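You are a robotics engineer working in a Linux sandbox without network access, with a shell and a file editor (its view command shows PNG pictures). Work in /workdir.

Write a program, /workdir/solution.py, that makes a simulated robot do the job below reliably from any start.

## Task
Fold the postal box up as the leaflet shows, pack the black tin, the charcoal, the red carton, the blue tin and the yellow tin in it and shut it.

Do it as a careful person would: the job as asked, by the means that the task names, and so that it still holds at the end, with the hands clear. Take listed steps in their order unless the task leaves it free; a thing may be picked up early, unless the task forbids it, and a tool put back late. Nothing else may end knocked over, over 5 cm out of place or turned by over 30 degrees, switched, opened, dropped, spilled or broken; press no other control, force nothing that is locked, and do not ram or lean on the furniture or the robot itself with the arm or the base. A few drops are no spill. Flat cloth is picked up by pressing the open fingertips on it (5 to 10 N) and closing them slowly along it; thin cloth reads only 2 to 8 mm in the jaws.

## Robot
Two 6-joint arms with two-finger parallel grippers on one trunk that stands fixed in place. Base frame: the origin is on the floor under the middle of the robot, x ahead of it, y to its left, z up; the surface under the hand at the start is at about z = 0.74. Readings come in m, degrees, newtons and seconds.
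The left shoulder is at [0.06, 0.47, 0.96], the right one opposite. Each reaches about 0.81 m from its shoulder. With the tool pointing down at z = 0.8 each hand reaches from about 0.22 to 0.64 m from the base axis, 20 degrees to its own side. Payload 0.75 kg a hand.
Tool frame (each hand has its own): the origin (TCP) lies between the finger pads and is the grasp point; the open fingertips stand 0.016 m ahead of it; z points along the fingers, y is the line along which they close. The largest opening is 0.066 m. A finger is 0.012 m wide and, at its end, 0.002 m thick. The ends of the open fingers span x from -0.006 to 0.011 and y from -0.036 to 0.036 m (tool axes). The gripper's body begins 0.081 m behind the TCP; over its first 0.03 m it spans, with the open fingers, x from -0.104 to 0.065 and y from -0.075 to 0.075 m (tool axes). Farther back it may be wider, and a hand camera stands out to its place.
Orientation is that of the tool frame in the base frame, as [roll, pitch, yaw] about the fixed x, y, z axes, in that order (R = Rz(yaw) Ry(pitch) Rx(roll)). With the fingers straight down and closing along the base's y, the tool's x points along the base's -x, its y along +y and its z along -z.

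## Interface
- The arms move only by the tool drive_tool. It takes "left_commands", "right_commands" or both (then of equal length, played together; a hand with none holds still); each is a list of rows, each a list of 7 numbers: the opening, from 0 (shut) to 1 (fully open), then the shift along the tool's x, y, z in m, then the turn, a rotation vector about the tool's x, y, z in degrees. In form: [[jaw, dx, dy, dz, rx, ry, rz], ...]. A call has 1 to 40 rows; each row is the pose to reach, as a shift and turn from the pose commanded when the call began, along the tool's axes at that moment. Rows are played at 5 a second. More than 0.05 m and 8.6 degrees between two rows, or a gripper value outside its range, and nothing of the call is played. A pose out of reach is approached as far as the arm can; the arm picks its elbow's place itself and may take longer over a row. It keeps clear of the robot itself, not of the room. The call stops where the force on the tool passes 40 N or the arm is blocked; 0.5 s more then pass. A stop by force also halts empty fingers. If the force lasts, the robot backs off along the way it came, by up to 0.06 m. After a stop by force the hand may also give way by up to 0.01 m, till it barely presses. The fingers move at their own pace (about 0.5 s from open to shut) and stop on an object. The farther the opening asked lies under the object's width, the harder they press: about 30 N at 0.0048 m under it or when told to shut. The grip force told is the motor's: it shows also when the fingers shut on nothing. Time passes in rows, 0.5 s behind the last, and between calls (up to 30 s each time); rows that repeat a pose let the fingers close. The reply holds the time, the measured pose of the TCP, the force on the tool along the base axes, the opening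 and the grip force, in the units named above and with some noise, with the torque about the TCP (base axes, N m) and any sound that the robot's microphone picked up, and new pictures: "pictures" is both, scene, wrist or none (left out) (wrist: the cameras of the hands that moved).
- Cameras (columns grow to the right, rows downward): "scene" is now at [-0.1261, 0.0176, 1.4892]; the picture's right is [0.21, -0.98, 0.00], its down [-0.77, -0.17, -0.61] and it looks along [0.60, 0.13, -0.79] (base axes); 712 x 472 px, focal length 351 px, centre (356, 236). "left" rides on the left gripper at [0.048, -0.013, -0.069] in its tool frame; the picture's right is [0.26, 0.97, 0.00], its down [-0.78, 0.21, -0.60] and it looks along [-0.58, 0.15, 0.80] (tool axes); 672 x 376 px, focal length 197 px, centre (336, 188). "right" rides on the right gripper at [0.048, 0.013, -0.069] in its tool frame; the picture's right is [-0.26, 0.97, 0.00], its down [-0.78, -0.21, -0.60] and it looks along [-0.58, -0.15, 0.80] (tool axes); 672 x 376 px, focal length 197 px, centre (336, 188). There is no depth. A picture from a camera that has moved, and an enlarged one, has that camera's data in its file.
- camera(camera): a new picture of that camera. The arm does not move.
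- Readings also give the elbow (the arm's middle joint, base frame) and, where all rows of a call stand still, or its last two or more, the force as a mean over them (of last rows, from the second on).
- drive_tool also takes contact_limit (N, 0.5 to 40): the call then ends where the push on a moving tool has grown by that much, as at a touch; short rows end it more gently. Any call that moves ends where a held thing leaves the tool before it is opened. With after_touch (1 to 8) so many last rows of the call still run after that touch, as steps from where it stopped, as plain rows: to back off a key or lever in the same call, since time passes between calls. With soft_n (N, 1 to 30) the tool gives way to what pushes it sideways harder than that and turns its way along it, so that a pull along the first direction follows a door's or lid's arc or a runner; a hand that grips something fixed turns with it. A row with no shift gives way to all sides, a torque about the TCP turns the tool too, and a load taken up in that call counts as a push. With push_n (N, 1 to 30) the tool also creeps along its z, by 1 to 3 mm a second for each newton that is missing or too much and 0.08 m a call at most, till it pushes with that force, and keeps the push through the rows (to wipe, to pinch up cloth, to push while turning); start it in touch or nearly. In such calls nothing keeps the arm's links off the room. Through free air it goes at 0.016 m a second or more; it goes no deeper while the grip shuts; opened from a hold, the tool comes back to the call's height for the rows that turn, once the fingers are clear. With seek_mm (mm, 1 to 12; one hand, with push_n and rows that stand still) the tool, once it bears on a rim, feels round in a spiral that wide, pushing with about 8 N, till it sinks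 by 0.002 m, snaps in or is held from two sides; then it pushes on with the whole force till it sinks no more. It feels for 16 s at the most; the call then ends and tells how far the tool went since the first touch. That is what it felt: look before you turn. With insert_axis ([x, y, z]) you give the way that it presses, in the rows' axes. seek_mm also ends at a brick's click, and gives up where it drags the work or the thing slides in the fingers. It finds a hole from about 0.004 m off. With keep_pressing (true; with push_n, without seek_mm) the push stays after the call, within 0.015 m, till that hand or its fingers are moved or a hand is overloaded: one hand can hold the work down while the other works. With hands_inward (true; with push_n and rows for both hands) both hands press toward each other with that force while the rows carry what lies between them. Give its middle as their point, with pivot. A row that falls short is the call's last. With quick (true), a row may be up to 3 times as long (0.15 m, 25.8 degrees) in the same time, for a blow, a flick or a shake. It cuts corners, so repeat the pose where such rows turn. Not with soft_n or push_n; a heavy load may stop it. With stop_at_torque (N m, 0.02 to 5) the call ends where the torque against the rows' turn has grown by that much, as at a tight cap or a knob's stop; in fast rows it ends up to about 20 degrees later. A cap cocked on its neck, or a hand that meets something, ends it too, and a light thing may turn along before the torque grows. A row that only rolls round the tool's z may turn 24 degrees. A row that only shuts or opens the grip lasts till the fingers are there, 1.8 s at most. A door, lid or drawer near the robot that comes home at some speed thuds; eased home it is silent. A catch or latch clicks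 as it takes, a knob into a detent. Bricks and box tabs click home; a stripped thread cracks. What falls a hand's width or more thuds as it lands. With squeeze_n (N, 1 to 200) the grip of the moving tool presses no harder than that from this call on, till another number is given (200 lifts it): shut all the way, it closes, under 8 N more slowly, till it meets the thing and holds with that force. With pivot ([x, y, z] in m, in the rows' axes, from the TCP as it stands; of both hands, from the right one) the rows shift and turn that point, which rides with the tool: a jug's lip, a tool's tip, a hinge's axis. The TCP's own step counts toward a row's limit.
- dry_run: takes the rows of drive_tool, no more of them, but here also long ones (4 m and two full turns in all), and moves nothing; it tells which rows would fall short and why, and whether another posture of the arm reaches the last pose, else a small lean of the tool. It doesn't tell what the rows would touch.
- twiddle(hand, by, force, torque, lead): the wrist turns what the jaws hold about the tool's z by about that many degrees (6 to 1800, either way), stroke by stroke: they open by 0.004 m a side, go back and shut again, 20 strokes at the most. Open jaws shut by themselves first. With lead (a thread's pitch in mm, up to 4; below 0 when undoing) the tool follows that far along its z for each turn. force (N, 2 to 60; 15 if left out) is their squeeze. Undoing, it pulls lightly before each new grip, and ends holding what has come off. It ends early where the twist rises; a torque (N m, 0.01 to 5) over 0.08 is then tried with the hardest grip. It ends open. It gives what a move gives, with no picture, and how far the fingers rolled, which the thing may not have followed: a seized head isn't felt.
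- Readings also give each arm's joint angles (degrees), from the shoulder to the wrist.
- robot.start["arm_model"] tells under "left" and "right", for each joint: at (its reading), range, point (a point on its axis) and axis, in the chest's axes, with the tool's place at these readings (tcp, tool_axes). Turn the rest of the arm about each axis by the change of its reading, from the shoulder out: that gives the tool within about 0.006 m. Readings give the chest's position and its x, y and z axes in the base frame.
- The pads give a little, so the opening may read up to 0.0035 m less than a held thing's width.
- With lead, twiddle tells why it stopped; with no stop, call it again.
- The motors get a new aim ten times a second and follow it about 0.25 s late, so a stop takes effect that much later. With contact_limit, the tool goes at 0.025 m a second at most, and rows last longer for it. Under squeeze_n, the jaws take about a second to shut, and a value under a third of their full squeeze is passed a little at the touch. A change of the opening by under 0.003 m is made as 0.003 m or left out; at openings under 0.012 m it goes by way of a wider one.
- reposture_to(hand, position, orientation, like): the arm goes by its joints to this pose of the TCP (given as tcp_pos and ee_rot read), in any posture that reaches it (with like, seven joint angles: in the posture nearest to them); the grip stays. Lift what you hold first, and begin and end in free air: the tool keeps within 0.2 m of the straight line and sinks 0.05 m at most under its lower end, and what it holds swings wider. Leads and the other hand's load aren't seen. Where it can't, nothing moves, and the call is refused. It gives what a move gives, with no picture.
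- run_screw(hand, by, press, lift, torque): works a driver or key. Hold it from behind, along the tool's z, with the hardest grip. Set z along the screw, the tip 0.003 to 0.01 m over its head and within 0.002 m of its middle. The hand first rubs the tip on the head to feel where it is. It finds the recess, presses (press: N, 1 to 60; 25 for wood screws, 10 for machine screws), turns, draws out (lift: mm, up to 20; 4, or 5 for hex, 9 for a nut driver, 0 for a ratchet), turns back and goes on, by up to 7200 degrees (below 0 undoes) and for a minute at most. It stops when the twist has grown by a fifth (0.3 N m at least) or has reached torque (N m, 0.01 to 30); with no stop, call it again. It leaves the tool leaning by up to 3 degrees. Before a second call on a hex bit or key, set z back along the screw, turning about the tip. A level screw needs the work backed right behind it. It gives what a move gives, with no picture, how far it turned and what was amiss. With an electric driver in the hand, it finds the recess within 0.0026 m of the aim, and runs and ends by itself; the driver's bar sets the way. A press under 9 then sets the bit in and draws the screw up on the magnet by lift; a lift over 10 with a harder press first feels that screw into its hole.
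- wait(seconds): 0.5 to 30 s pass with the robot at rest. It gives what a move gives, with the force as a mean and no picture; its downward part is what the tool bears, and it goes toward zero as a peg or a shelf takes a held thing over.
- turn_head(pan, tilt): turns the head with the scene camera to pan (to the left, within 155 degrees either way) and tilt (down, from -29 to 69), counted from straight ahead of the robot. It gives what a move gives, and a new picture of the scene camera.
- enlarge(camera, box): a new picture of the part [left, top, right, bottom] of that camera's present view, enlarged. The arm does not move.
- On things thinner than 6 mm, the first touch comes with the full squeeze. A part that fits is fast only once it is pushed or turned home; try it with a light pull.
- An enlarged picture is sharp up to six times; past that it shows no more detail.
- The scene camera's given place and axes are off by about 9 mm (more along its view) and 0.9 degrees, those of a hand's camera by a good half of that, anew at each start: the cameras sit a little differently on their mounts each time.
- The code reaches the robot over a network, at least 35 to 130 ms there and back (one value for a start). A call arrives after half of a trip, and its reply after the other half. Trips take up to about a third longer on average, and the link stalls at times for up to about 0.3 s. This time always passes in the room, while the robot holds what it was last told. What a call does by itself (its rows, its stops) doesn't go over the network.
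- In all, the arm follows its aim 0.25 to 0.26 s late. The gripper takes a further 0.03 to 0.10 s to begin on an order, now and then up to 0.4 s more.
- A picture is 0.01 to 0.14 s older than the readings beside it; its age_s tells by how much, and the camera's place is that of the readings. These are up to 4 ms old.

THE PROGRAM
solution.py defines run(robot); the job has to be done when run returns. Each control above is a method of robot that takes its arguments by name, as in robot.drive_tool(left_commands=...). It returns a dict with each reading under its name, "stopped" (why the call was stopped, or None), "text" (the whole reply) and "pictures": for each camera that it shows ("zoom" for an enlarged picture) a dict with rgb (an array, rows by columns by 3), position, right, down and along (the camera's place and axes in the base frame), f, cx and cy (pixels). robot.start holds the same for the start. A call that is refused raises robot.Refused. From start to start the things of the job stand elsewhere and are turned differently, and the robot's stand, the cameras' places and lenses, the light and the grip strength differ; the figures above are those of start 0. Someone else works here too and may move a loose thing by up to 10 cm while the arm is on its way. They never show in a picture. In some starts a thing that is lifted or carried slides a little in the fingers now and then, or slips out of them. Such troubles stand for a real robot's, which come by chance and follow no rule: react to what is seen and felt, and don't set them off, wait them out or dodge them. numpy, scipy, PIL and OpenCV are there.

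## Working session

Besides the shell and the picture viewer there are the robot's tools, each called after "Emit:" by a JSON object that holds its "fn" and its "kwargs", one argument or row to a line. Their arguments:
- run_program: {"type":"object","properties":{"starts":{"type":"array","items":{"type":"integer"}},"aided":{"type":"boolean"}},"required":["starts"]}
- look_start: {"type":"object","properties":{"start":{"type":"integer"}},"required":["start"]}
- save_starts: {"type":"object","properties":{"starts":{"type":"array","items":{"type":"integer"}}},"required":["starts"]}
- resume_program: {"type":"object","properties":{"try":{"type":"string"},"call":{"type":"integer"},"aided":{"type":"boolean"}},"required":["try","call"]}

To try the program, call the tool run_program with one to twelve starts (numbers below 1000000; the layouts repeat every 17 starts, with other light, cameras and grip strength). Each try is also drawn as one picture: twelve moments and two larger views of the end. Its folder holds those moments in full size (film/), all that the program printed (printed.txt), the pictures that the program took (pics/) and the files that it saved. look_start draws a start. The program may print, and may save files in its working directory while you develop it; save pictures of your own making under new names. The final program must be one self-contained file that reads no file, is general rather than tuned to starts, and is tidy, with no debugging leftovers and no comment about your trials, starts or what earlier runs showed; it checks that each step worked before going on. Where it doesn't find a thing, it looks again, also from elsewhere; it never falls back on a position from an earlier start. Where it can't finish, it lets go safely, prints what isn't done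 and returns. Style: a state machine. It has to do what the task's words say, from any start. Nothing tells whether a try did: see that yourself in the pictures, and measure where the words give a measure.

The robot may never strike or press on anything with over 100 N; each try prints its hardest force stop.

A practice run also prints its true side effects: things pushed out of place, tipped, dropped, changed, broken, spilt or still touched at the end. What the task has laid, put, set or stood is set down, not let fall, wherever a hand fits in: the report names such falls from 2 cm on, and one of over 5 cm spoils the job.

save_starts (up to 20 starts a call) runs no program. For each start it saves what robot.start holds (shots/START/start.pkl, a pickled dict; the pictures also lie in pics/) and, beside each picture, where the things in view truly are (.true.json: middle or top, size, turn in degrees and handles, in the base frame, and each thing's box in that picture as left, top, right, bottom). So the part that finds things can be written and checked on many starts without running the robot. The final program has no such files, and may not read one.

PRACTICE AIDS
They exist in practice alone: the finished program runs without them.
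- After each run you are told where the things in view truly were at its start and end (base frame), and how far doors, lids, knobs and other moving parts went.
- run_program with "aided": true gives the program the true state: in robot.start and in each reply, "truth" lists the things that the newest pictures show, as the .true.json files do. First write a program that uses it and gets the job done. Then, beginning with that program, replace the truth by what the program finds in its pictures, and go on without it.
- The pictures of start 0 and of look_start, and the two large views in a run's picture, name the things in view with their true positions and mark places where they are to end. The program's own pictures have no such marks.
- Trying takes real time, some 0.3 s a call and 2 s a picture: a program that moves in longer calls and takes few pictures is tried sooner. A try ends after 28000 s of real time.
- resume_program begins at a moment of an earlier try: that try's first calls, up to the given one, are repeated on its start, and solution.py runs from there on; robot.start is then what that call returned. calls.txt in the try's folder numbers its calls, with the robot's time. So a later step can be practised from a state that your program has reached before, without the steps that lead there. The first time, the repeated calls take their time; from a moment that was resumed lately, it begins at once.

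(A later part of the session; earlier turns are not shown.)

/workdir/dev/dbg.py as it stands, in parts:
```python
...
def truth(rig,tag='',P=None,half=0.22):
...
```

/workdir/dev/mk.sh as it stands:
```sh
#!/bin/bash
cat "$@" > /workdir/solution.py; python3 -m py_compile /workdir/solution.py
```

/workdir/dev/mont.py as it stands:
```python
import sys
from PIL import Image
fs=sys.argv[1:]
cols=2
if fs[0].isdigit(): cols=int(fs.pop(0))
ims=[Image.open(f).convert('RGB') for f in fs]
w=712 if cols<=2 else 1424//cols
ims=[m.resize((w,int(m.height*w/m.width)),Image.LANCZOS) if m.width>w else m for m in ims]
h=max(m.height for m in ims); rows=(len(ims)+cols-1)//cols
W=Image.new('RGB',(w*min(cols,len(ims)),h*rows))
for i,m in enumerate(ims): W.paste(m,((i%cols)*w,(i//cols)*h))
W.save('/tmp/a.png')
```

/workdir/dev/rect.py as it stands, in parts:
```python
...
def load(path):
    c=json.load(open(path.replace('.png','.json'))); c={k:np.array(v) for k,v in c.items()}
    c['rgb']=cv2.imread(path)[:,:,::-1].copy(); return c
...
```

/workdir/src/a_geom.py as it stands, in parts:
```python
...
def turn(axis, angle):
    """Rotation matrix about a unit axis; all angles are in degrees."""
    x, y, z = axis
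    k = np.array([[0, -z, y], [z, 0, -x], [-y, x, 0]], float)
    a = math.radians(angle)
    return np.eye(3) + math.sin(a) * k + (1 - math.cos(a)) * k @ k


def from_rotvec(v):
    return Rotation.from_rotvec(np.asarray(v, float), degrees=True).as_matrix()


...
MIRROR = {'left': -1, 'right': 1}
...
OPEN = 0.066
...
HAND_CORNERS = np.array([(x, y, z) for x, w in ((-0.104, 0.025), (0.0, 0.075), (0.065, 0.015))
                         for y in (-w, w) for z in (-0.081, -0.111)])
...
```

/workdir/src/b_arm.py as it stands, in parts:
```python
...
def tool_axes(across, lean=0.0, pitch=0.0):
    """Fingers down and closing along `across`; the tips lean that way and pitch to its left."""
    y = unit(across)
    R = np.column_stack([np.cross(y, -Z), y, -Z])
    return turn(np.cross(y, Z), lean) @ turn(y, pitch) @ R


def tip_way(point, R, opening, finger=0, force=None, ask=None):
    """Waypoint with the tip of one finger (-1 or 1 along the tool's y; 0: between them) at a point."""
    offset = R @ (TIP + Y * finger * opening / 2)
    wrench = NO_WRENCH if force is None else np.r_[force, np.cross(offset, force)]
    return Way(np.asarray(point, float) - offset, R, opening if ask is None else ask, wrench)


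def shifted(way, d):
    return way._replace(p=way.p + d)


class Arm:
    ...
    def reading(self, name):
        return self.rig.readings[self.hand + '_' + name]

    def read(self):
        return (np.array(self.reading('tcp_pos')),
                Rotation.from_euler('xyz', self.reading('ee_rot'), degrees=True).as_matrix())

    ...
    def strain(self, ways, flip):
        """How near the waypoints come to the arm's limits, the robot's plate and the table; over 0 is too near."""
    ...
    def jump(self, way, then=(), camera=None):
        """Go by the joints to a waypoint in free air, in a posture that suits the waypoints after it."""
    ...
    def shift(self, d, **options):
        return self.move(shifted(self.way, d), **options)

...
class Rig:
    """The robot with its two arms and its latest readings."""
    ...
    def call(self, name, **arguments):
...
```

View /tmp/a.png

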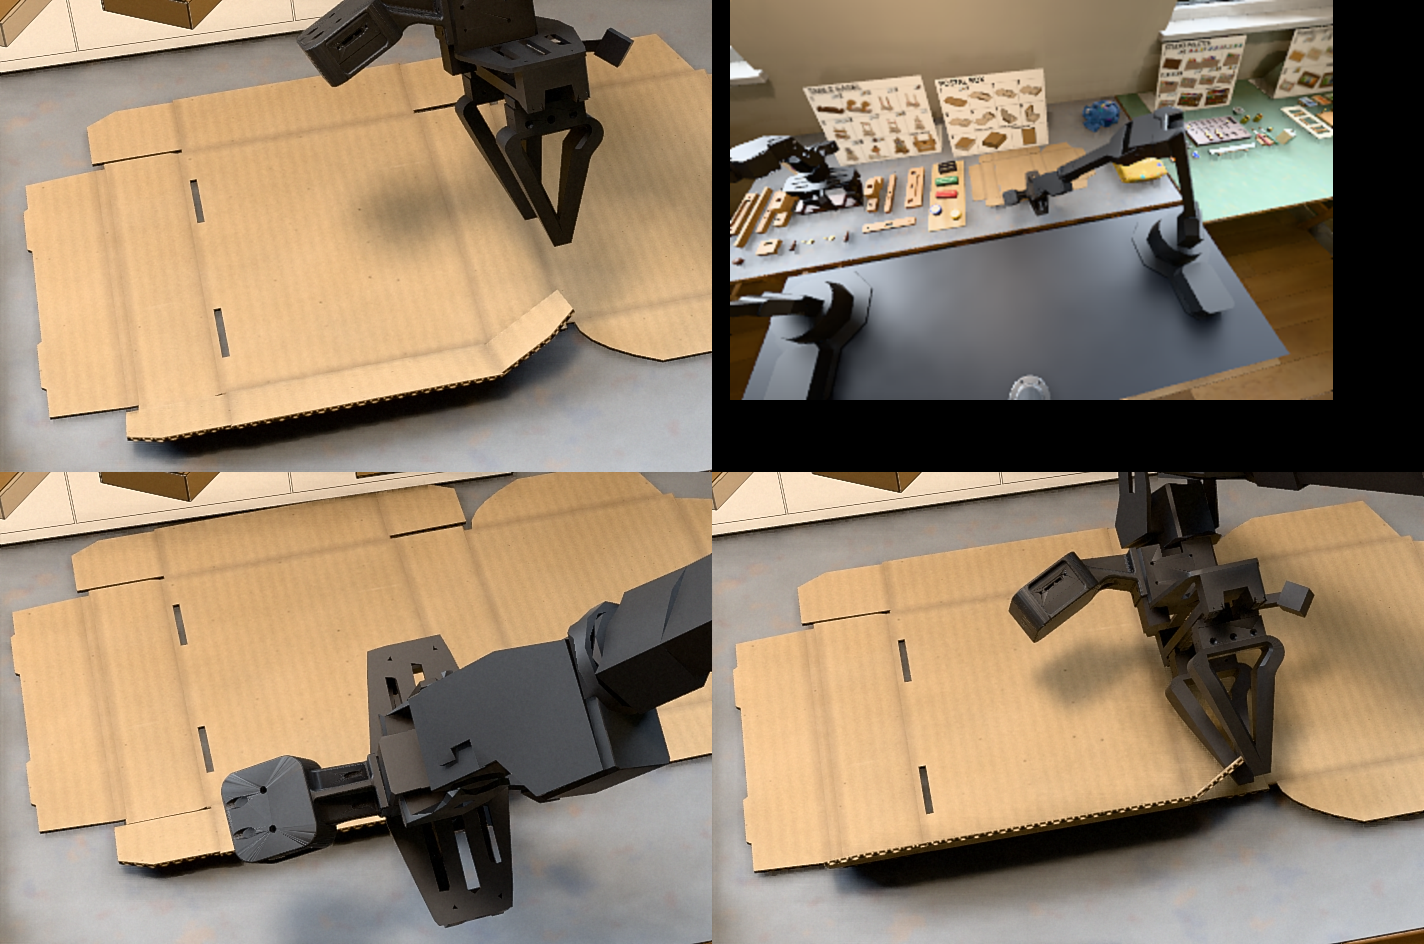

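```bash
cd /workdir; ls shots/3 shots/3/pics; cat shots/3/pics/000_right.json; echo; python3 -c "
import json
d=json.load(open('shots/3/pics/000_right.true.json'))
T=d['things'] if isinstance(d,dict) else d
print(d.keys() if isinstance(d,dict) else '')
for t in T: print(t)
"; cat dev/rect.py
```

```text
shots/3:
pics
start.pkl

shots/3/pics:
000_left.json
000_left.png
000_left.true.json
000_right.json
000_right.png
000_right.true.json
000_scene.json
000_scene.png
000_scene.true.json
{"position": [0.2809, -0.1188, 1.0742], "right": [0.253, 0.9674, -0.0121], "down": [0.7799, -0.1965, 0.5943], "along": [0.5726, -0.1597, -0.8042], "f": 196.8, "cx": 336.0, "cy": 188.0, "age_s": 0.035}
dict_keys(['time_s', 'things'])
{'name': 'postal box', 'centre': [0.441, -0.193, 0.742], 'size': [0.193, 0.163, 0.003], 'yaw': -150.0, 'tilt': 0, 'foot_top_z': [0.74, 0.743], 'box': [258, 91, 387, 208]}
{'name': 'black tin', 'centre': [0.546, 0.134, 0.758], 'size': [0.072, 0.046, 0.02], 'yaw': -84.0, 'tilt': 0, 'foot_top_z': [0.748, 0.768], 'box': [492, 144, 530, 162]}
{'name': 'postal box inside', 'top': [0.442, -0.195, 0.743], 'size': [0.166, 0.126], 'yaw': -150.0}
{'name': 'charcoal', 'centre': [0.471, 0.135, 0.758], 'size': [0.085, 0.03, 0.02], 'yaw': -91.0, 'tilt': 0, 'foot_top_z': [0.748, 0.768], 'box': [480, 108, 548, 143]}
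{'name': 'red carton', 'centre': [0.406, 0.135, 0.757], 'size': [0.078, 0.026, 0.018], 'yaw': -98.0, 'tilt': 0, 'foot_top_z': [0.748, 0.766], 'box': [487, 69, 558, 100]}
{'name': 'blue tin', 'centre': [0.342, 0.172, 0.758], 'size': [0.04, 0.04, 0.021], 'yaw': -91.0, 'tilt': 0, 'foot_top_z': [0.748, 0.769], 'box': [541, 0, 593, 41]}
{'name': 'yellow tin', 'centre': [0.311, 0.103, 0.758], 'size': [0.04, 0.04, 0.021], 'yaw': -91.0, 'tilt': 0, 'foot_top_z': [0.748, 0.769], 'box': [487, 0, 534, 34]}
{'name': 'postal box right front ear', 'centre': [0.283, -0.162, 0.742], 'handles': [[0.275, -0.14, 0.742]], 'moves': 'turns', 'axis': [0.86, 0.51, 0.0], 'pivot': [0.297, -0.188, 0.742], 'now': -0.0, 'shut_open': [90.0, 0.0], 'box': [283, 38, 330, 91]}
{'name': 'postal box front wall', 'centre': [0.387, -0.102, 0.742], 'moves': 'turns', 'axis': [0.86, 0.51, 0.0], 'pivot': [0.4, -0.123, 0.742], 'now': -0.0, 'shut_open': [90.0, 0.0], 'box': [309, 63, 405, 162]}
{'name': 'postal box wall top', 'centre': [0.373, -0.079, 0.742], 'moves': 'turns', 'axis': [0.86, 0.51, 0.0], 'pivot': [0.375, -0.082, 0.742], 'now': 0.0, 'shut_open': [90.0, 0.0], 'box': [330, 62, 410, 142]}
{'name': 'postal box inner wall', 'centre': [0.36, -0.055, 0.742], 'handles': [[0.352, -0.042, 0.742]], 'moves': 'turns', 'axis': [0.86, 0.51, 0.0], 'pivot': [0.372, -0.076, 0.742], 'now': 0.0, 'shut_open': [90.0, 0.0], 'box': [333, 33, 431, 141]}
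{'name': 'order board', 'centre': [0.426, 0.135, 0.744], 'size': [0.13, 0.32, 0.008], 'yaw': -91.0, 'tilt': 0, 'foot_top_z': [0.74, 0.748], 'box': [464, 0, 575, 163]}
{'name': 'postal box right side', 'centre': [0.337, -0.255, 0.742], 'moves': 'turns', 'axis': [-0.51, 0.86, 0.0], 'pivot': [0.358, -0.242, 0.742], 'now': -0.0, 'shut_open': [90.0, 0.0], 'box': [236, 69, 307, 159]}
{'name': 'postal box left front ear', 'centre': [0.49, -0.04, 0.742], 'handles': [[0.47, -0.025, 0.742]], 'moves': 'turns', 'axis': [0.86, 0.51, 0.0], 'pivot': [0.506, -0.065, 0.742], 'now': -0.0, 'shut_open': [90.0, 0.0], 'box': [388, 148, 410, 175]}
{'name': 'top rail', 'centre': [0.35, 0.35, 0.746], 'size': [0.176, 0.029, 0.012], 'yaw': -90.0, 'tilt': 0, 'foot_top_z': [0.74, 0.752], 'box': [625, 0, 672, 16]}
{'name': 'picture ledge', 'centre': [0.505, 0.272, 0.748], 'size': [0.19, 0.058, 0.016], 'yaw': 0.0, 'tilt': 0, 'foot_top_z': [0.74, 0.756], 'box': [553, 45, 654, 167]}
import json,numpy as np,cv2,sys
def load(path):
    c=json.load(open(path.replace('.png','.json'))); c={k:np.array(v) for k,v in c.items()}
    c['rgb']=cv2.imread(path)[:,:,::-1].copy(); return c
def proj(c,P):
    d=P-c['position']; z=d@c['along']
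    return np.stack([c['cx']+c['f']*(d@c['right'])/z, c['cy']+c['f']*(d@c['down'])/z],-1)
if __name__=='__main__':
    c=load('runs/002_start0/pics/008_zoom.png')
    a=np.radians(153);C=np.array([0.397,-0.122,0.743]);R=np.array([[np.cos(a),-np.sin(a),0],[np.sin(a),np.cos(a),0],[0,0,1]])
    s=2500
    ys=np.arange(-0.23,0.35,1/s);xs=np.arange(-0.18,0.18,1/s)
    Y,X=np.meshgrid(ys,xs)
    P=np.stack([X,Y,0*X],-1)@R.T+C
    uv=proj(c,P).astype(np.float32)
    im=cv2.remap(c['rgb'],uv[...,0],uv[...,1],cv2.INTER_CUBIC)
    for y in np.arange(-0.2,0.35,0.05):
        u=int((y+0.23)*s);cv2.line(im,(u,0),(u,15),(255,0,0),1);cv2.putText(im,f'{y:.2f}',(u,28),0,0.4,(255,255,0))
    for x in np.arange(-0.15,0.18,0.05):
        v=int((x+0.18)*s);cv2.line(im,(0,v),(15,v),(255,0,0),1);cv2.putText(im,f'{x:.2f}',(18,v),0,0.4,(255,255,0))
    cv2.imwrite('/tmp/a.png',im[:,:,::-1])
```

```bash
cd /workdir; python3 dev/mont.py 2 shots/3/pics/000_right.png shots/5/pics/000_right.png shots/8/pics/000_right.png shots/11/pics/000_right.png shots/3/pics/000_left.png shots/5/pics/000_left.png
```

```text
(no output)
```

View /tmp/a.png

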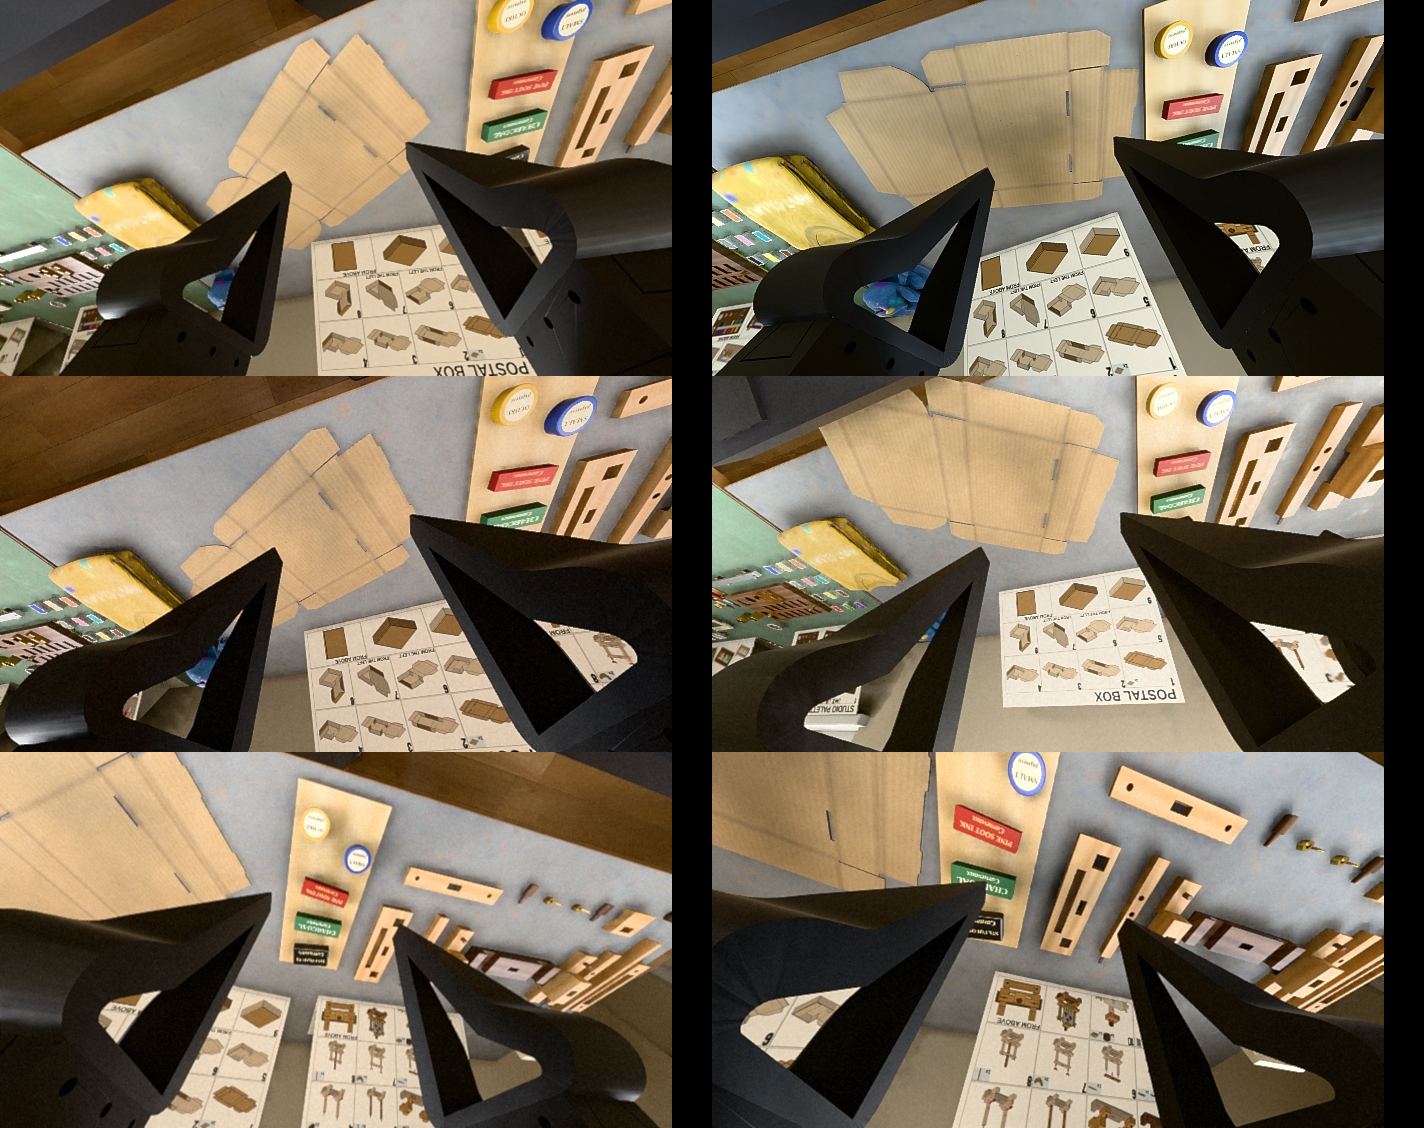

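```bash
cd /workdir; cat > dev/camerr.py <<'E'
import json,numpy as np,sys,pickle
exec(open('/workdir/src/a_geom.py').read())
np.set_printoptions(precision=1,suppress=True,linewidth=200)
def solve(c,T,W,H):
    R0=np.column_stack([c['right'],c['down'],c['along']]); p0=np.array(c['position'])
    obs=[]
    for t in T:
        if 'size' in t and 'box' in t and 'centre' in t and len(t['size'])==3 and t.get('tilt',0)==0:
            s=np.array(t['size'])/2; P=np.array([(a,b,d) for a in(-1,1) for b in(-1,1) for d in(-1,1)])*s@turn(Z,t['yaw']).T+t['centre']
            obs.append((P,t['box'],t['name']))
    def res(x):
        R=from_rotvec(x[:3])@R0; p=p0+x[3:]/1000; out=[]
        for P,b,_ in obs:
            d=(P-p)@R; u=c['cx']+c['f']*d[:,0]/d[:,2]; v=c['cy']+c['f']*d[:,1]/d[:,2]
            for m,o,lim in zip((u.min(),v.min(),u.max(),v.max()),b,(0,0,W,H)):
                if o!=lim: out.append(m-o)
        return np.r_[out,x[3:]/30]
    r=least_squares(res,np.zeros(6),loss='soft_l1',f_scale=0.7); return r.x,np.median(np.abs(r.fun)),len(r.fun)
if __name__=='__main__':
  for s in range(17):
    line=f'{s:2d} '
    for cam in ('right','left','scene'):
        c=json.load(open(f'shots/{s}/pics/000_{cam}.json')); T=json.load(open(f'shots/{s}/pics/000_{cam}.true.json'))['things']
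        x,m,n=solve(c,T,2*c['cx'],2*c['cy']); line+=f'{cam[0]} {x} {m:.1f} {n} | '
    print(line)
E
python3 dev/camerr.py
```

```text
 0 r [ -1.5  13.1   2.6  82.1 -10.1  25.5] 1.8 24 | l [  0.4   1.    3.7   3.8 -16.7  -1.9] 0.9 30 | s [ 0.8 -0.8  0.1 -9.8  1.7  2. ] 0.4 43 | 
 1 r [-2.6 -0.6  2.2 -8.1 -0.6  0.3] 0.2 15 | l [  4.4   0.4   3.2   4.7 -11.4  11.7] 0.5 24 | s [  0.4   0.5   0.7   8.3  -6.3 -23.8] 0.5 27 | 
 2 r [ -2.    0.5   1.6  24.5 -20.9  -4.8] 2.0 34 | l [ 0.4  1.3  1.2  4.1 -1.5 11. ] 0.5 39 | s [  0.4   0.7   0.6 -11.9  -7.6   1.5] 0.3 43 | 
 3 r [ 0.8  0.6 -3.7 -5.5  6.  16.1] 1.2 34 | l [ 0.4  1.1 -1.4 -3.1  0.4  5.5] 0.6 39 | s [ 0.7 -1.  -0.4 -7.4 -8.9 -4.5] 0.3 39 | 
 4 r [  1.9   6.9   2.9  37.  -18.8   6.2] 1.2 19 | l [ 2.1  2.9  3.1  8.7 -7.2 15.6] 0.6 25 | s [-1.4 -1.4  0.4 -2.5  7.9 -7.3] 0.2 27 | 
 5 r [  5.4   5.8   1.6  13.4 -31.    7.7] 1.9 33 | l [-1.2  2.7  2.2 10.1 -0.2  1.9] 0.4 31 | s [ -0.2  -1.    0.5 -13.3  -1.9   9.1] 0.3 39 | 
 6 r [ 0.4  2.6  0.1 34.   5.4 11.1] 1.9 28 | l [-1.7  4.3 -5.7  7.5  8.6 14.6] 0.3 31 | s [-0.5 -0.1  0.4 -0.4 11.1  6.4] 0.3 31 | 
 7 r [ 4.1  2.4 -1.7  8.  -9.1 -7.3] 0.9 26 | l [-0.3  3.1  0.2  5.9  5.8 11.6] 0.4 31 | s [-1.3 -0.5 -0.3 -8.5 -2.   0.4] 0.3 31 | 
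 8 r [  0.5   3.2   0.1  17.1 -12.6  10.9] 1.0 23 | l [-0.6  1.   3.8  9.1  4.2 -1.7] 0.3 11 | s [ 0.3 -0.7  0.7  1.4 -6.5 -8.3] 0.4 30 | 
 9 r [-0.1  1.7 -1.7 -1.3 -0.5  9. ] 0.4 18 | l [ 4.5  2.8  0.9 18.   2.4  6.5] 0.3 26 | s [-0.1 -1.2  0.5 -5.5 -7.9 -1.3] 0.3 27 | 
10 r [ 1.9  5.3  1.9 30.9 -6.8  5.2] 1.4 21 | l [  4.2   6.2   2.5  27.8 -38.6  34.8] 0.8 27 | s [ 0.2  0.2  0.1  9.9 -6.8 -3.1] 0.3 27 | 
11 r [  3.9  -1.7  -0.4  24.4 -44.6 -16.7] 2.1 37 | l [-2.4  2.8 -0.3  7.9 -0.6  0.9] 0.4 37 | s [-0.1 -0.8 -0.6 -5.5  5.4  3.8] 0.3 39 | 
12 r [  1.6   4.8  -1.5  25.4 -34.    6.5] 4.9 29 | l [-5.2  0.2 -1.4  5.2 21.8  9.4] 0.6 33 | s [ -1.   -0.4   0.1 -15.9   6.6   7.1] 0.4 35 | 
13 r [-1.3  1.9  1.1 23.9 -0.8  7.9] 1.0 21 | l [ 3.4  1.1  0.3  6.3 -6.3  5.1] 0.5 25 | s [  0.5  -0.6   0.3  -2.  -12.2  -2.9] 0.3 27 | 
14 r [  3.9   4.1  -0.7  31.2 -21.5   6.7] 2.3 34 | l [ 1.9  3.3 -0.7 22.2 -8.   8.4] 0.8 30 | s [ -0.1  -0.3   0.8 -12.    6.8  -5.4] 0.4 43 | 
15 r [ -1.8   7.1  -0.   39.1 -12.8  18.5] 3.7 27 | l [ 3.5  1.3 -1.4 16.2 -5.1 10.2] 0.8 31 | s [ 0.3  0.2 -0.1  7.7 -8.   5.6] 0.3 35 | 
16 r [  2.3   4.9  -0.3  19.2 -22.1  14.7] 2.2 25 | l [ 1.7  0.9 -1.3  7.   0.1  3.1] 0.3 28 | s [-0.3  0.1  0.2  3.2  6.9  4.9] 0.2 31 | 
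```

```bash
cd /workdir; ls runs/032_start2/pics | grep png | tr '\n' ' '; ls runs/025_start2/pics | grep png | tr '\n' ' '; python3 dev/mont.py 2 $(ls runs/032_start2/pics/*zoom.png | tail -2) $(ls runs/025_start2/pics/*zoom.png | tail -2)
```

```text
051_scene.png 052_zoom.png 059_zoom.png 061_zoom.png 064_zoom.png 067_zoom.png 073_zoom.png 074_zoom.png 088_zoom.png 000_left.png 000_right.png 000_scene.png 001_scene.png 010_zoom.png 025_zoom.png 028_zoom.png 032_zoom.png 034_zoom.png 036_zoom.png 040_zoom.png 042_zoom.png 046_zoom.png 048_zoom.png 052_zoom.png 054_zoom.png 058_zoom.png 060_zoom.png 066_zoom.png 068_zoom.png 076_zoom.png 078_zoom.png 080_zoom.png 082_zoom.png 086_zoom.png 089_zoom.png 092_zoom.png 
```

View /tmp/a.png

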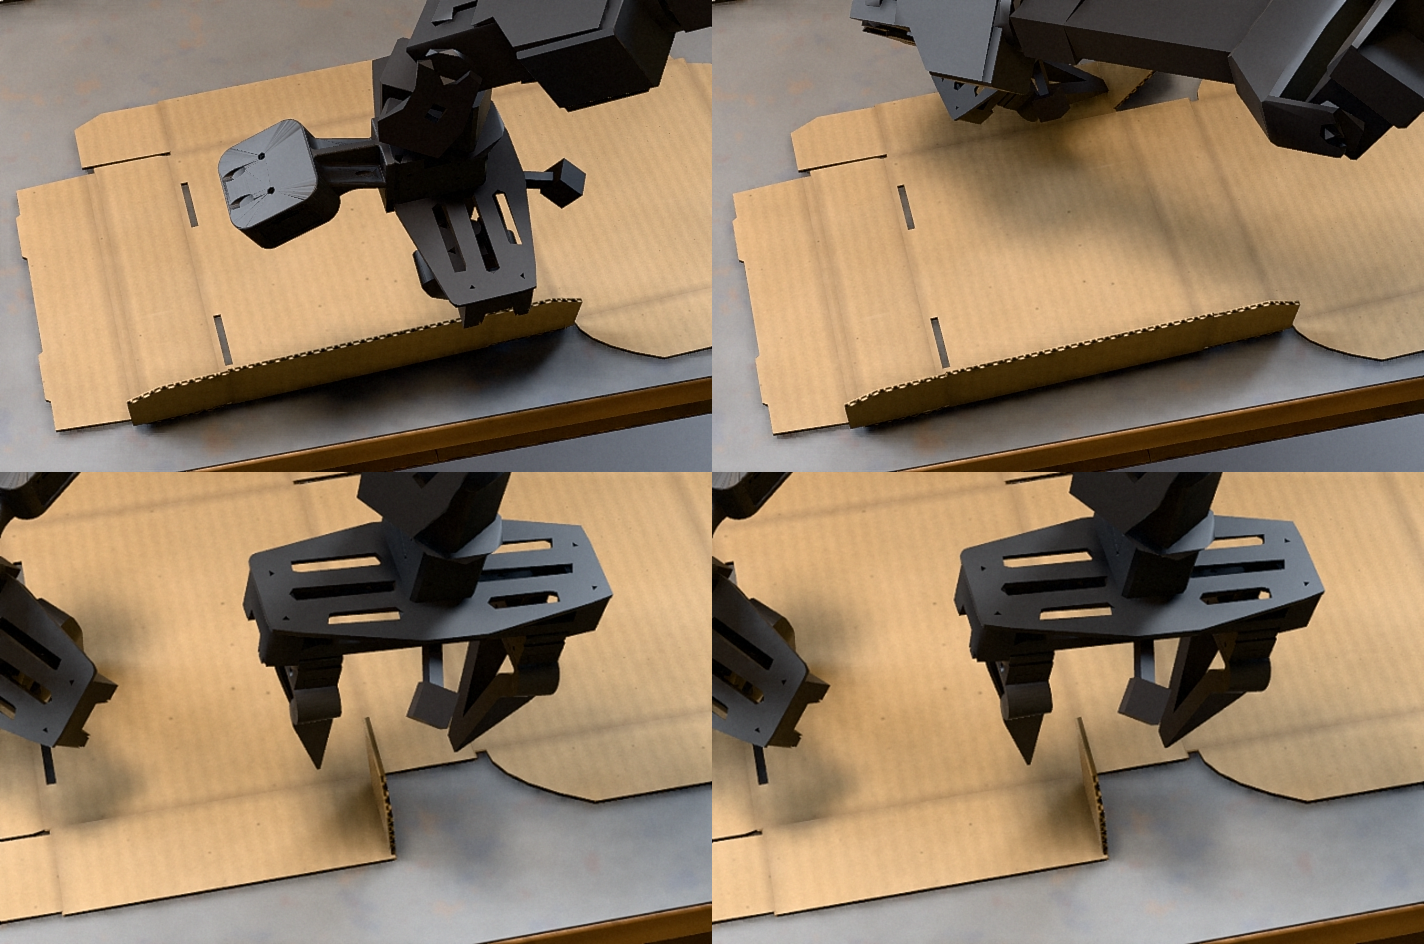

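```bash
cd /workdir; cat > dev/c1.py <<'E'
def run(robot):
    rig=Rig(robot); rng=np.random.default_rng(1); out=[]
    rig.left.jump(tip_way([0.3,0.4,0.95],tool_axes(Y),OPEN)); rig.right.jump(tip_way([0.3,-0.4,0.9],tool_axes(Y),OPEN))
    box=truth(rig,half=0.33); out.append(('T',rig.T))
    for arm,n,lo,hi in ((rig.right,36,(-0.1,-0.1),(0.1,0.15)),(rig.left,20,(-0.1,-0.2),(0.1,-0.03))):
        k=0
        while k<n:
            P=box(*rng.uniform(lo,hi),rng.uniform(0.05,0.11)); a=rng.uniform(0,360); l=rng.uniform(0,45); b=rng.uniform(0,360)
            R=turn(turn(Z,b)@X,l)@tool_axes(turn(Z,a)@X); w=tip_way(P,R,OPEN)
            p=w.p; look=R@np.array([-0.58,0,0.8]); cam=p+R@[0.048,0,-0.069]
            if look[2]>-0.55: continue
            hit=cam-look*(cam[2]-0.743)/look[2]
            if np.linalg.norm(hit-box(0,0.03))>0.13: continue
            if arm.strain([w],np.eye(3))>0 or (p+HAND_CORNERS@R.T)[:,0].max()>0.56 or (p+HAND_CORNERS@R.T)[:,2].min()<0.81: continue
            arm.best_flip=lambda *a,**k: np.eye(3)
            prev=arm.joints
            try:
                arm.jump(shifted(w,Z*0.03)); prev=arm.joints; arm.shift(-Z*0.03)
            except Setback as e: print(e); continue
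            r=rig.call('camera',camera=arm.hand); out.append((arm.hand,prev,arm.joints,arm.read(),r['pictures'][arm.hand],arm.reading('joint angles'))); k+=1
        arm.jump(tip_way([0.3,-0.4*MIRROR[arm.hand],0.95],tool_axes(Y),OPEN))
    pickle.dump(out,open('cal.pkl','wb'))
E
dev/mk.sh src/a_geom.py src/b_arm.py dev/dbg.py dev/c1.py
```

```text
(no output)
```

Emit:
{"fn": "run_program", "kwargs": {
  "starts": [12,9],
  "aided": true
}}

```text
start 12: the program ran to its end; ended at 178 s after 174 calls; force stops 0; side effects: none; picture: runs/040_start12/film.png
truly, at the start (base frame, m): postal box middle [0.404, -0.151, 0.741], turned 178.0 degrees; black tin middle [0.574, 0.159, 0.758], turned -76.0 degrees; postal box inside top [0.404, -0.153, 0.743], turned 178.0 degrees; charcoal middle [0.5, 0.149, 0.758], turned -83.0 degrees; red carton middle [0.435, 0.141, 0.757], turned -90.0 degrees; blue tin middle [0.366, 0.168, 0.758], turned -83.0 degrees; yellow tin middle [0.345, 0.095, 0.758], turned -83.0 degrees; postal box front wall middle [0.407, -0.045, 0.741], turned to -0.0 degrees (shut 90.0, open 0.0); postal box right front ear middle [0.287, -0.04, 0.741], turned to -0.0 degrees (shut 90.0, open 0.0); postal box right side middle [0.283, -0.148, 0.741], turned to 0.0 degrees (shut 90.0, open 0.0); postal box wall top middle [0.408, -0.018, 0.741], turned to -0.0 degrees (shut 90.0, open 0.0); order board middle [0.455, 0.143, 0.744], turned -83.0 degrees; postal box inner wall middle [0.409, 0.009, 0.741], turned to 0.0 degrees (shut 90.0, open 0.0); postal box right back ear middle [0.28, -0.253, 0.741], turned to 0.0 degrees (shut 90.0, open 0.0); postal box back wall middle [0.401, -0.257, 0.741], turned to -0.0 degrees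 (shut 90.0, open 0.0); picture ledge middle [0.505, 0.272, 0.748], turned 0.0 degrees
truly, at the end (base frame, m): postal box middle [0.404, -0.151, 0.741], turned 178.0 degrees; black tin middle [0.574, 0.159, 0.758], turned -76.0 degrees; postal box inside top [0.404, -0.153, 0.743], turned 178.0 degrees; charcoal middle [0.5, 0.149, 0.758], turned -83.0 degrees; red carton middle [0.435, 0.141, 0.757], turned -90.0 degrees; blue tin middle [0.366, 0.168, 0.758], turned -83.0 degrees; yellow tin middle [0.345, 0.095, 0.758], turned -83.0 degrees; top rail middle [0.35, 0.35, 0.746], turned -90.0 degrees; postal box right lid wing middle [0.287, -0.357, 0.741], turned to 0.0 degrees (shut 90.0, open 0.0); ledge peg middle [0.333, 0.49, 0.747], turned -90.0 degrees; postal box lid middle [0.398, -0.357, 0.741], turned to 0.0 degrees (shut 90.0, open 0.0); postal box lid flap middle [0.395, -0.453, 0.741], turned to 0.0 degrees (shut 90.0, open 0.0); wing nut middle [0.335, 0.542, 0.749], turned -90.0 degrees; postal box right back ear middle [0.28, -0.253, 0.741], turned to 0.0 degrees (shut 90.0, open 0.0); easel foot middle [0.5, 0.42, 0.766], turned -90.0 degrees; postal box back wall middle [0.401, -0.257, 0.741], turned to -0.0 degrees (shut 90.0, open 0.0)
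truly, parts that move: postal box front wall turns from 90 (shut) to 0 (open) degrees: -0 at the start, -0 to -0 on the way, -0 at the end; postal box right front ear turns from 90 (shut) to 0 (open) degrees: -0 at the start, -0 to -0 on the way, -0 at the end; postal box right side turns from 90 (shut) to 0 (open) degrees: 0 at the start, 0 to 0 on the way, 0 at the end; postal box wall top turns from 90 (shut) to 0 (open) degrees: -0 at the start, -0 to -0 on the way, -0 at the end; postal box inner wall turns from 90 (shut) to 0 (open) degrees: 0 at the start, 0 to 0 on the way, 0 at the end; postal box right back ear turns from 90 (shut) to 0 (open) degrees: 0 at the start, 0 to 0 on the way, 0 at the end; postal box back wall turns from 90 (shut) to 0 (open) degrees: -0 at the start, -0 to -0 on the way, -0 at the end; postal box right lid wing turns from 90 (shut) to 0 (open) degrees: 0 at the start, 0 to 0 on the way, 0 at the end
 t=3.6 box [0.404, -0.151, 0.741] 178.0 tilt 0
   TEXT taken
   TEXT taken
   TEXT taken
   TEXT taken
   TEXT taken
   TEXT taken
   TEXT taken
   TEXT taken
   TEXT taken
   TEXT taken
   TEXT taken
out of the right arm's reach
   TEXT taken
   TEXT taken
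   TEXT taken
   TEXT taken
   TEXT taken
   TEXT taken
   TEXT taken
   TEXT taken
   TEXT taken
   TEXT taken
   TEXT taken
   TEXT taken
   TEXT taken
   TEXT taken
   TEXT taken
   TEXT taken
   TEXT taken
   TEXT taken
   TEXT taken
   TEXT taken
   TEXT taken
   TEXT taken
   TEXT taken
   TEXT taken
   TEXT taken
   TEXT taken
   TEXT taken
   TEXT taken
   TEXT taken
   TEXT taken
   TEXT taken
   TEXT taken
   TEXT taken
   TEXT taken
   TEXT taken
   TEXT taken
   TEXT taken
   TEXT taken
   TEXT taken
   TEXT taken
   TEXT taken
   TEXT taken
   TEXT taken
out of the left arm's reach
   TEXT taken
   TEXT taken

start 9: the program ran to its end; ended at 197 s after 174 calls; force stops 0; side effects: none; picture: runs/040_start9/film.png
truly, at the start (base frame, m): postal box middle [0.359, -0.235, 0.741], turned 161.0 degrees; black tin middle [0.529, 0.053, 0.758], turned -78.0 degrees; postal box inside top [0.358, -0.236, 0.743], turned 161.0 degrees; charcoal middle [0.454, 0.047, 0.758], turned -86.0 degrees; red carton middle [0.389, 0.041, 0.757], turned -92.0 degrees; blue tin middle [0.322, 0.072, 0.758], turned -85.0 degrees; yellow tin middle [0.298, -0.001, 0.758], turned -85.0 degrees; postal box back wall middle [0.324, -0.335, 0.741], turned to -0.0 degrees (shut 90.0, open 0.0); postal box left side middle [0.473, -0.274, 0.741], turned to 0.0 degrees (shut 90.0, open 0.0); postal box left back ear middle [0.438, -0.373, 0.741], turned to 0.0 degrees (shut 90.0, open 0.0); postal box right side middle [0.244, -0.195, 0.741], turned to 0.0 degrees (shut 90.0, open 0.0); postal box right back ear middle [0.21, -0.295, 0.741], turned to 0.0 degrees (shut 90.0, open 0.0); postal box front wall middle [0.393, -0.135, 0.741], turned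 to -0.0 degrees (shut 90.0, open 0.0); postal box lid middle [0.291, -0.429, 0.741], turned to -0.0 degrees (shut 90.0, open 0.0); postal box wall top middle [0.402, -0.109, 0.741], turned to -0.0 degrees (shut 90.0, open 0.0); postal box left front ear middle [0.508, -0.173, 0.741], turned to -0.0 degrees (shut 90.0, open 0.0)
truly, at the end (base frame, m): postal box middle [0.359, -0.235, 0.741], turned 161.0 degrees; black tin middle [0.529, 0.053, 0.758], turned -78.0 degrees; postal box inside top [0.358, -0.236, 0.743], turned 161.0 degrees; charcoal middle [0.454, 0.047, 0.758], turned -86.0 degrees; red carton middle [0.389, 0.041, 0.757], turned -92.0 degrees; blue tin middle [0.322, 0.072, 0.758], turned -85.0 degrees; yellow tin middle [0.298, -0.001, 0.758], turned -85.0 degrees; ledge peg middle [0.284, 0.39, 0.747], turned -90.0 degrees; wing nut middle [0.285, 0.442, 0.749], turned -90.0 degrees; postal box lid middle [0.291, -0.429, 0.741], turned to -0.0 degrees (shut 90.0, open 0.0); postal box back wall middle [0.324, -0.335, 0.741], turned to -0.0 degrees (shut 90.0, open 0.0); wing nut middle [0.285, 0.508, 0.749], turned -90.0 degrees; postal box left lid wing middle [0.394, -0.469, 0.741], turned to 0.0 degrees (shut 90.0, open 0.0); postal box right lid wing middle [0.186, -0.396, 0.741], turned to 0.0 degrees (shut 90.0, open 0.0); postal box lid flap middle [0.259, -0.52, 0.741], turned to 0.0 degrees (shut 90.0, open 0.0); weighted easel sole middle [0.435, 0.475, 0.754], turned -90.0 degrees
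truly, parts that move: postal box back wall turns from 90 (shut) to 0 (open) degrees: -0 at the start, -0 to -0 on the way, -0 at the end; postal box left side turns from 90 (shut) to 0 (open) degrees: 0 at the start, 0 to 0 on the way, 0 at the end; postal box left back ear turns from 90 (shut) to 0 (open) degrees: 0 at the start, 0 to 0 on the way, 0 at the end; postal box right side turns from 90 (shut) to 0 (open) degrees: 0 at the start, 0 to 0 on the way, 0 at the end; postal box right back ear turns from 90 (shut) to 0 (open) degrees: 0 at the start, 0 to 0 on the way, 0 at the end; postal box front wall turns from 90 (shut) to 0 (open) degrees: -0 at the start, -0 to -0 on the way, -0 at the end; postal box lid turns from 90 (shut) to 0 (open) degrees: -0 at the start, -0 to -0 on the way, -0 at the end; postal box wall top turns from 90 (shut) to 0 (open) degrees: -0 at the start, -0 to -0 on the way, -0 at the end
 t=3.7 box [0.359, -0.235, 0.741] 161.0 tilt 0
   TEXT taken
   TEXT taken
   TEXT taken
   TEXT taken
   TEXT taken
   TEXT taken
   TEXT taken
   TEXT taken
   TEXT taken
   TEXT taken
   TEXT taken
   TEXT taken
   TEXT taken
   TEXT taken
   TEXT taken
   TEXT taken
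   TEXT taken
   TEXT taken
   TEXT taken
   TEXT taken
   TEXT taken
   TEXT taken
   TEXT taken
   TEXT taken
   TEXT taken
   TEXT taken
   TEXT taken
   TEXT taken
   TEXT taken
   TEXT taken
   TEXT taken
   TEXT taken
   TEXT taken
   TEXT taken
   TEXT taken
   TEXT taken
   TEXT taken
   TEXT taken
   TEXT taken
   TEXT taken
   TEXT taken
   TEXT taken
   TEXT taken
   TEXT taken
   TEXT taken
   TEXT taken
out of the left arm's reach
   TEXT taken
   TEXT taken
   TEXT taken
   TEXT taken
out of the left arm's reach
   TEXT taken
   TEXT taken
   TEXT taken
   TEXT taken
   TEXT taken
   TEXT taken
```

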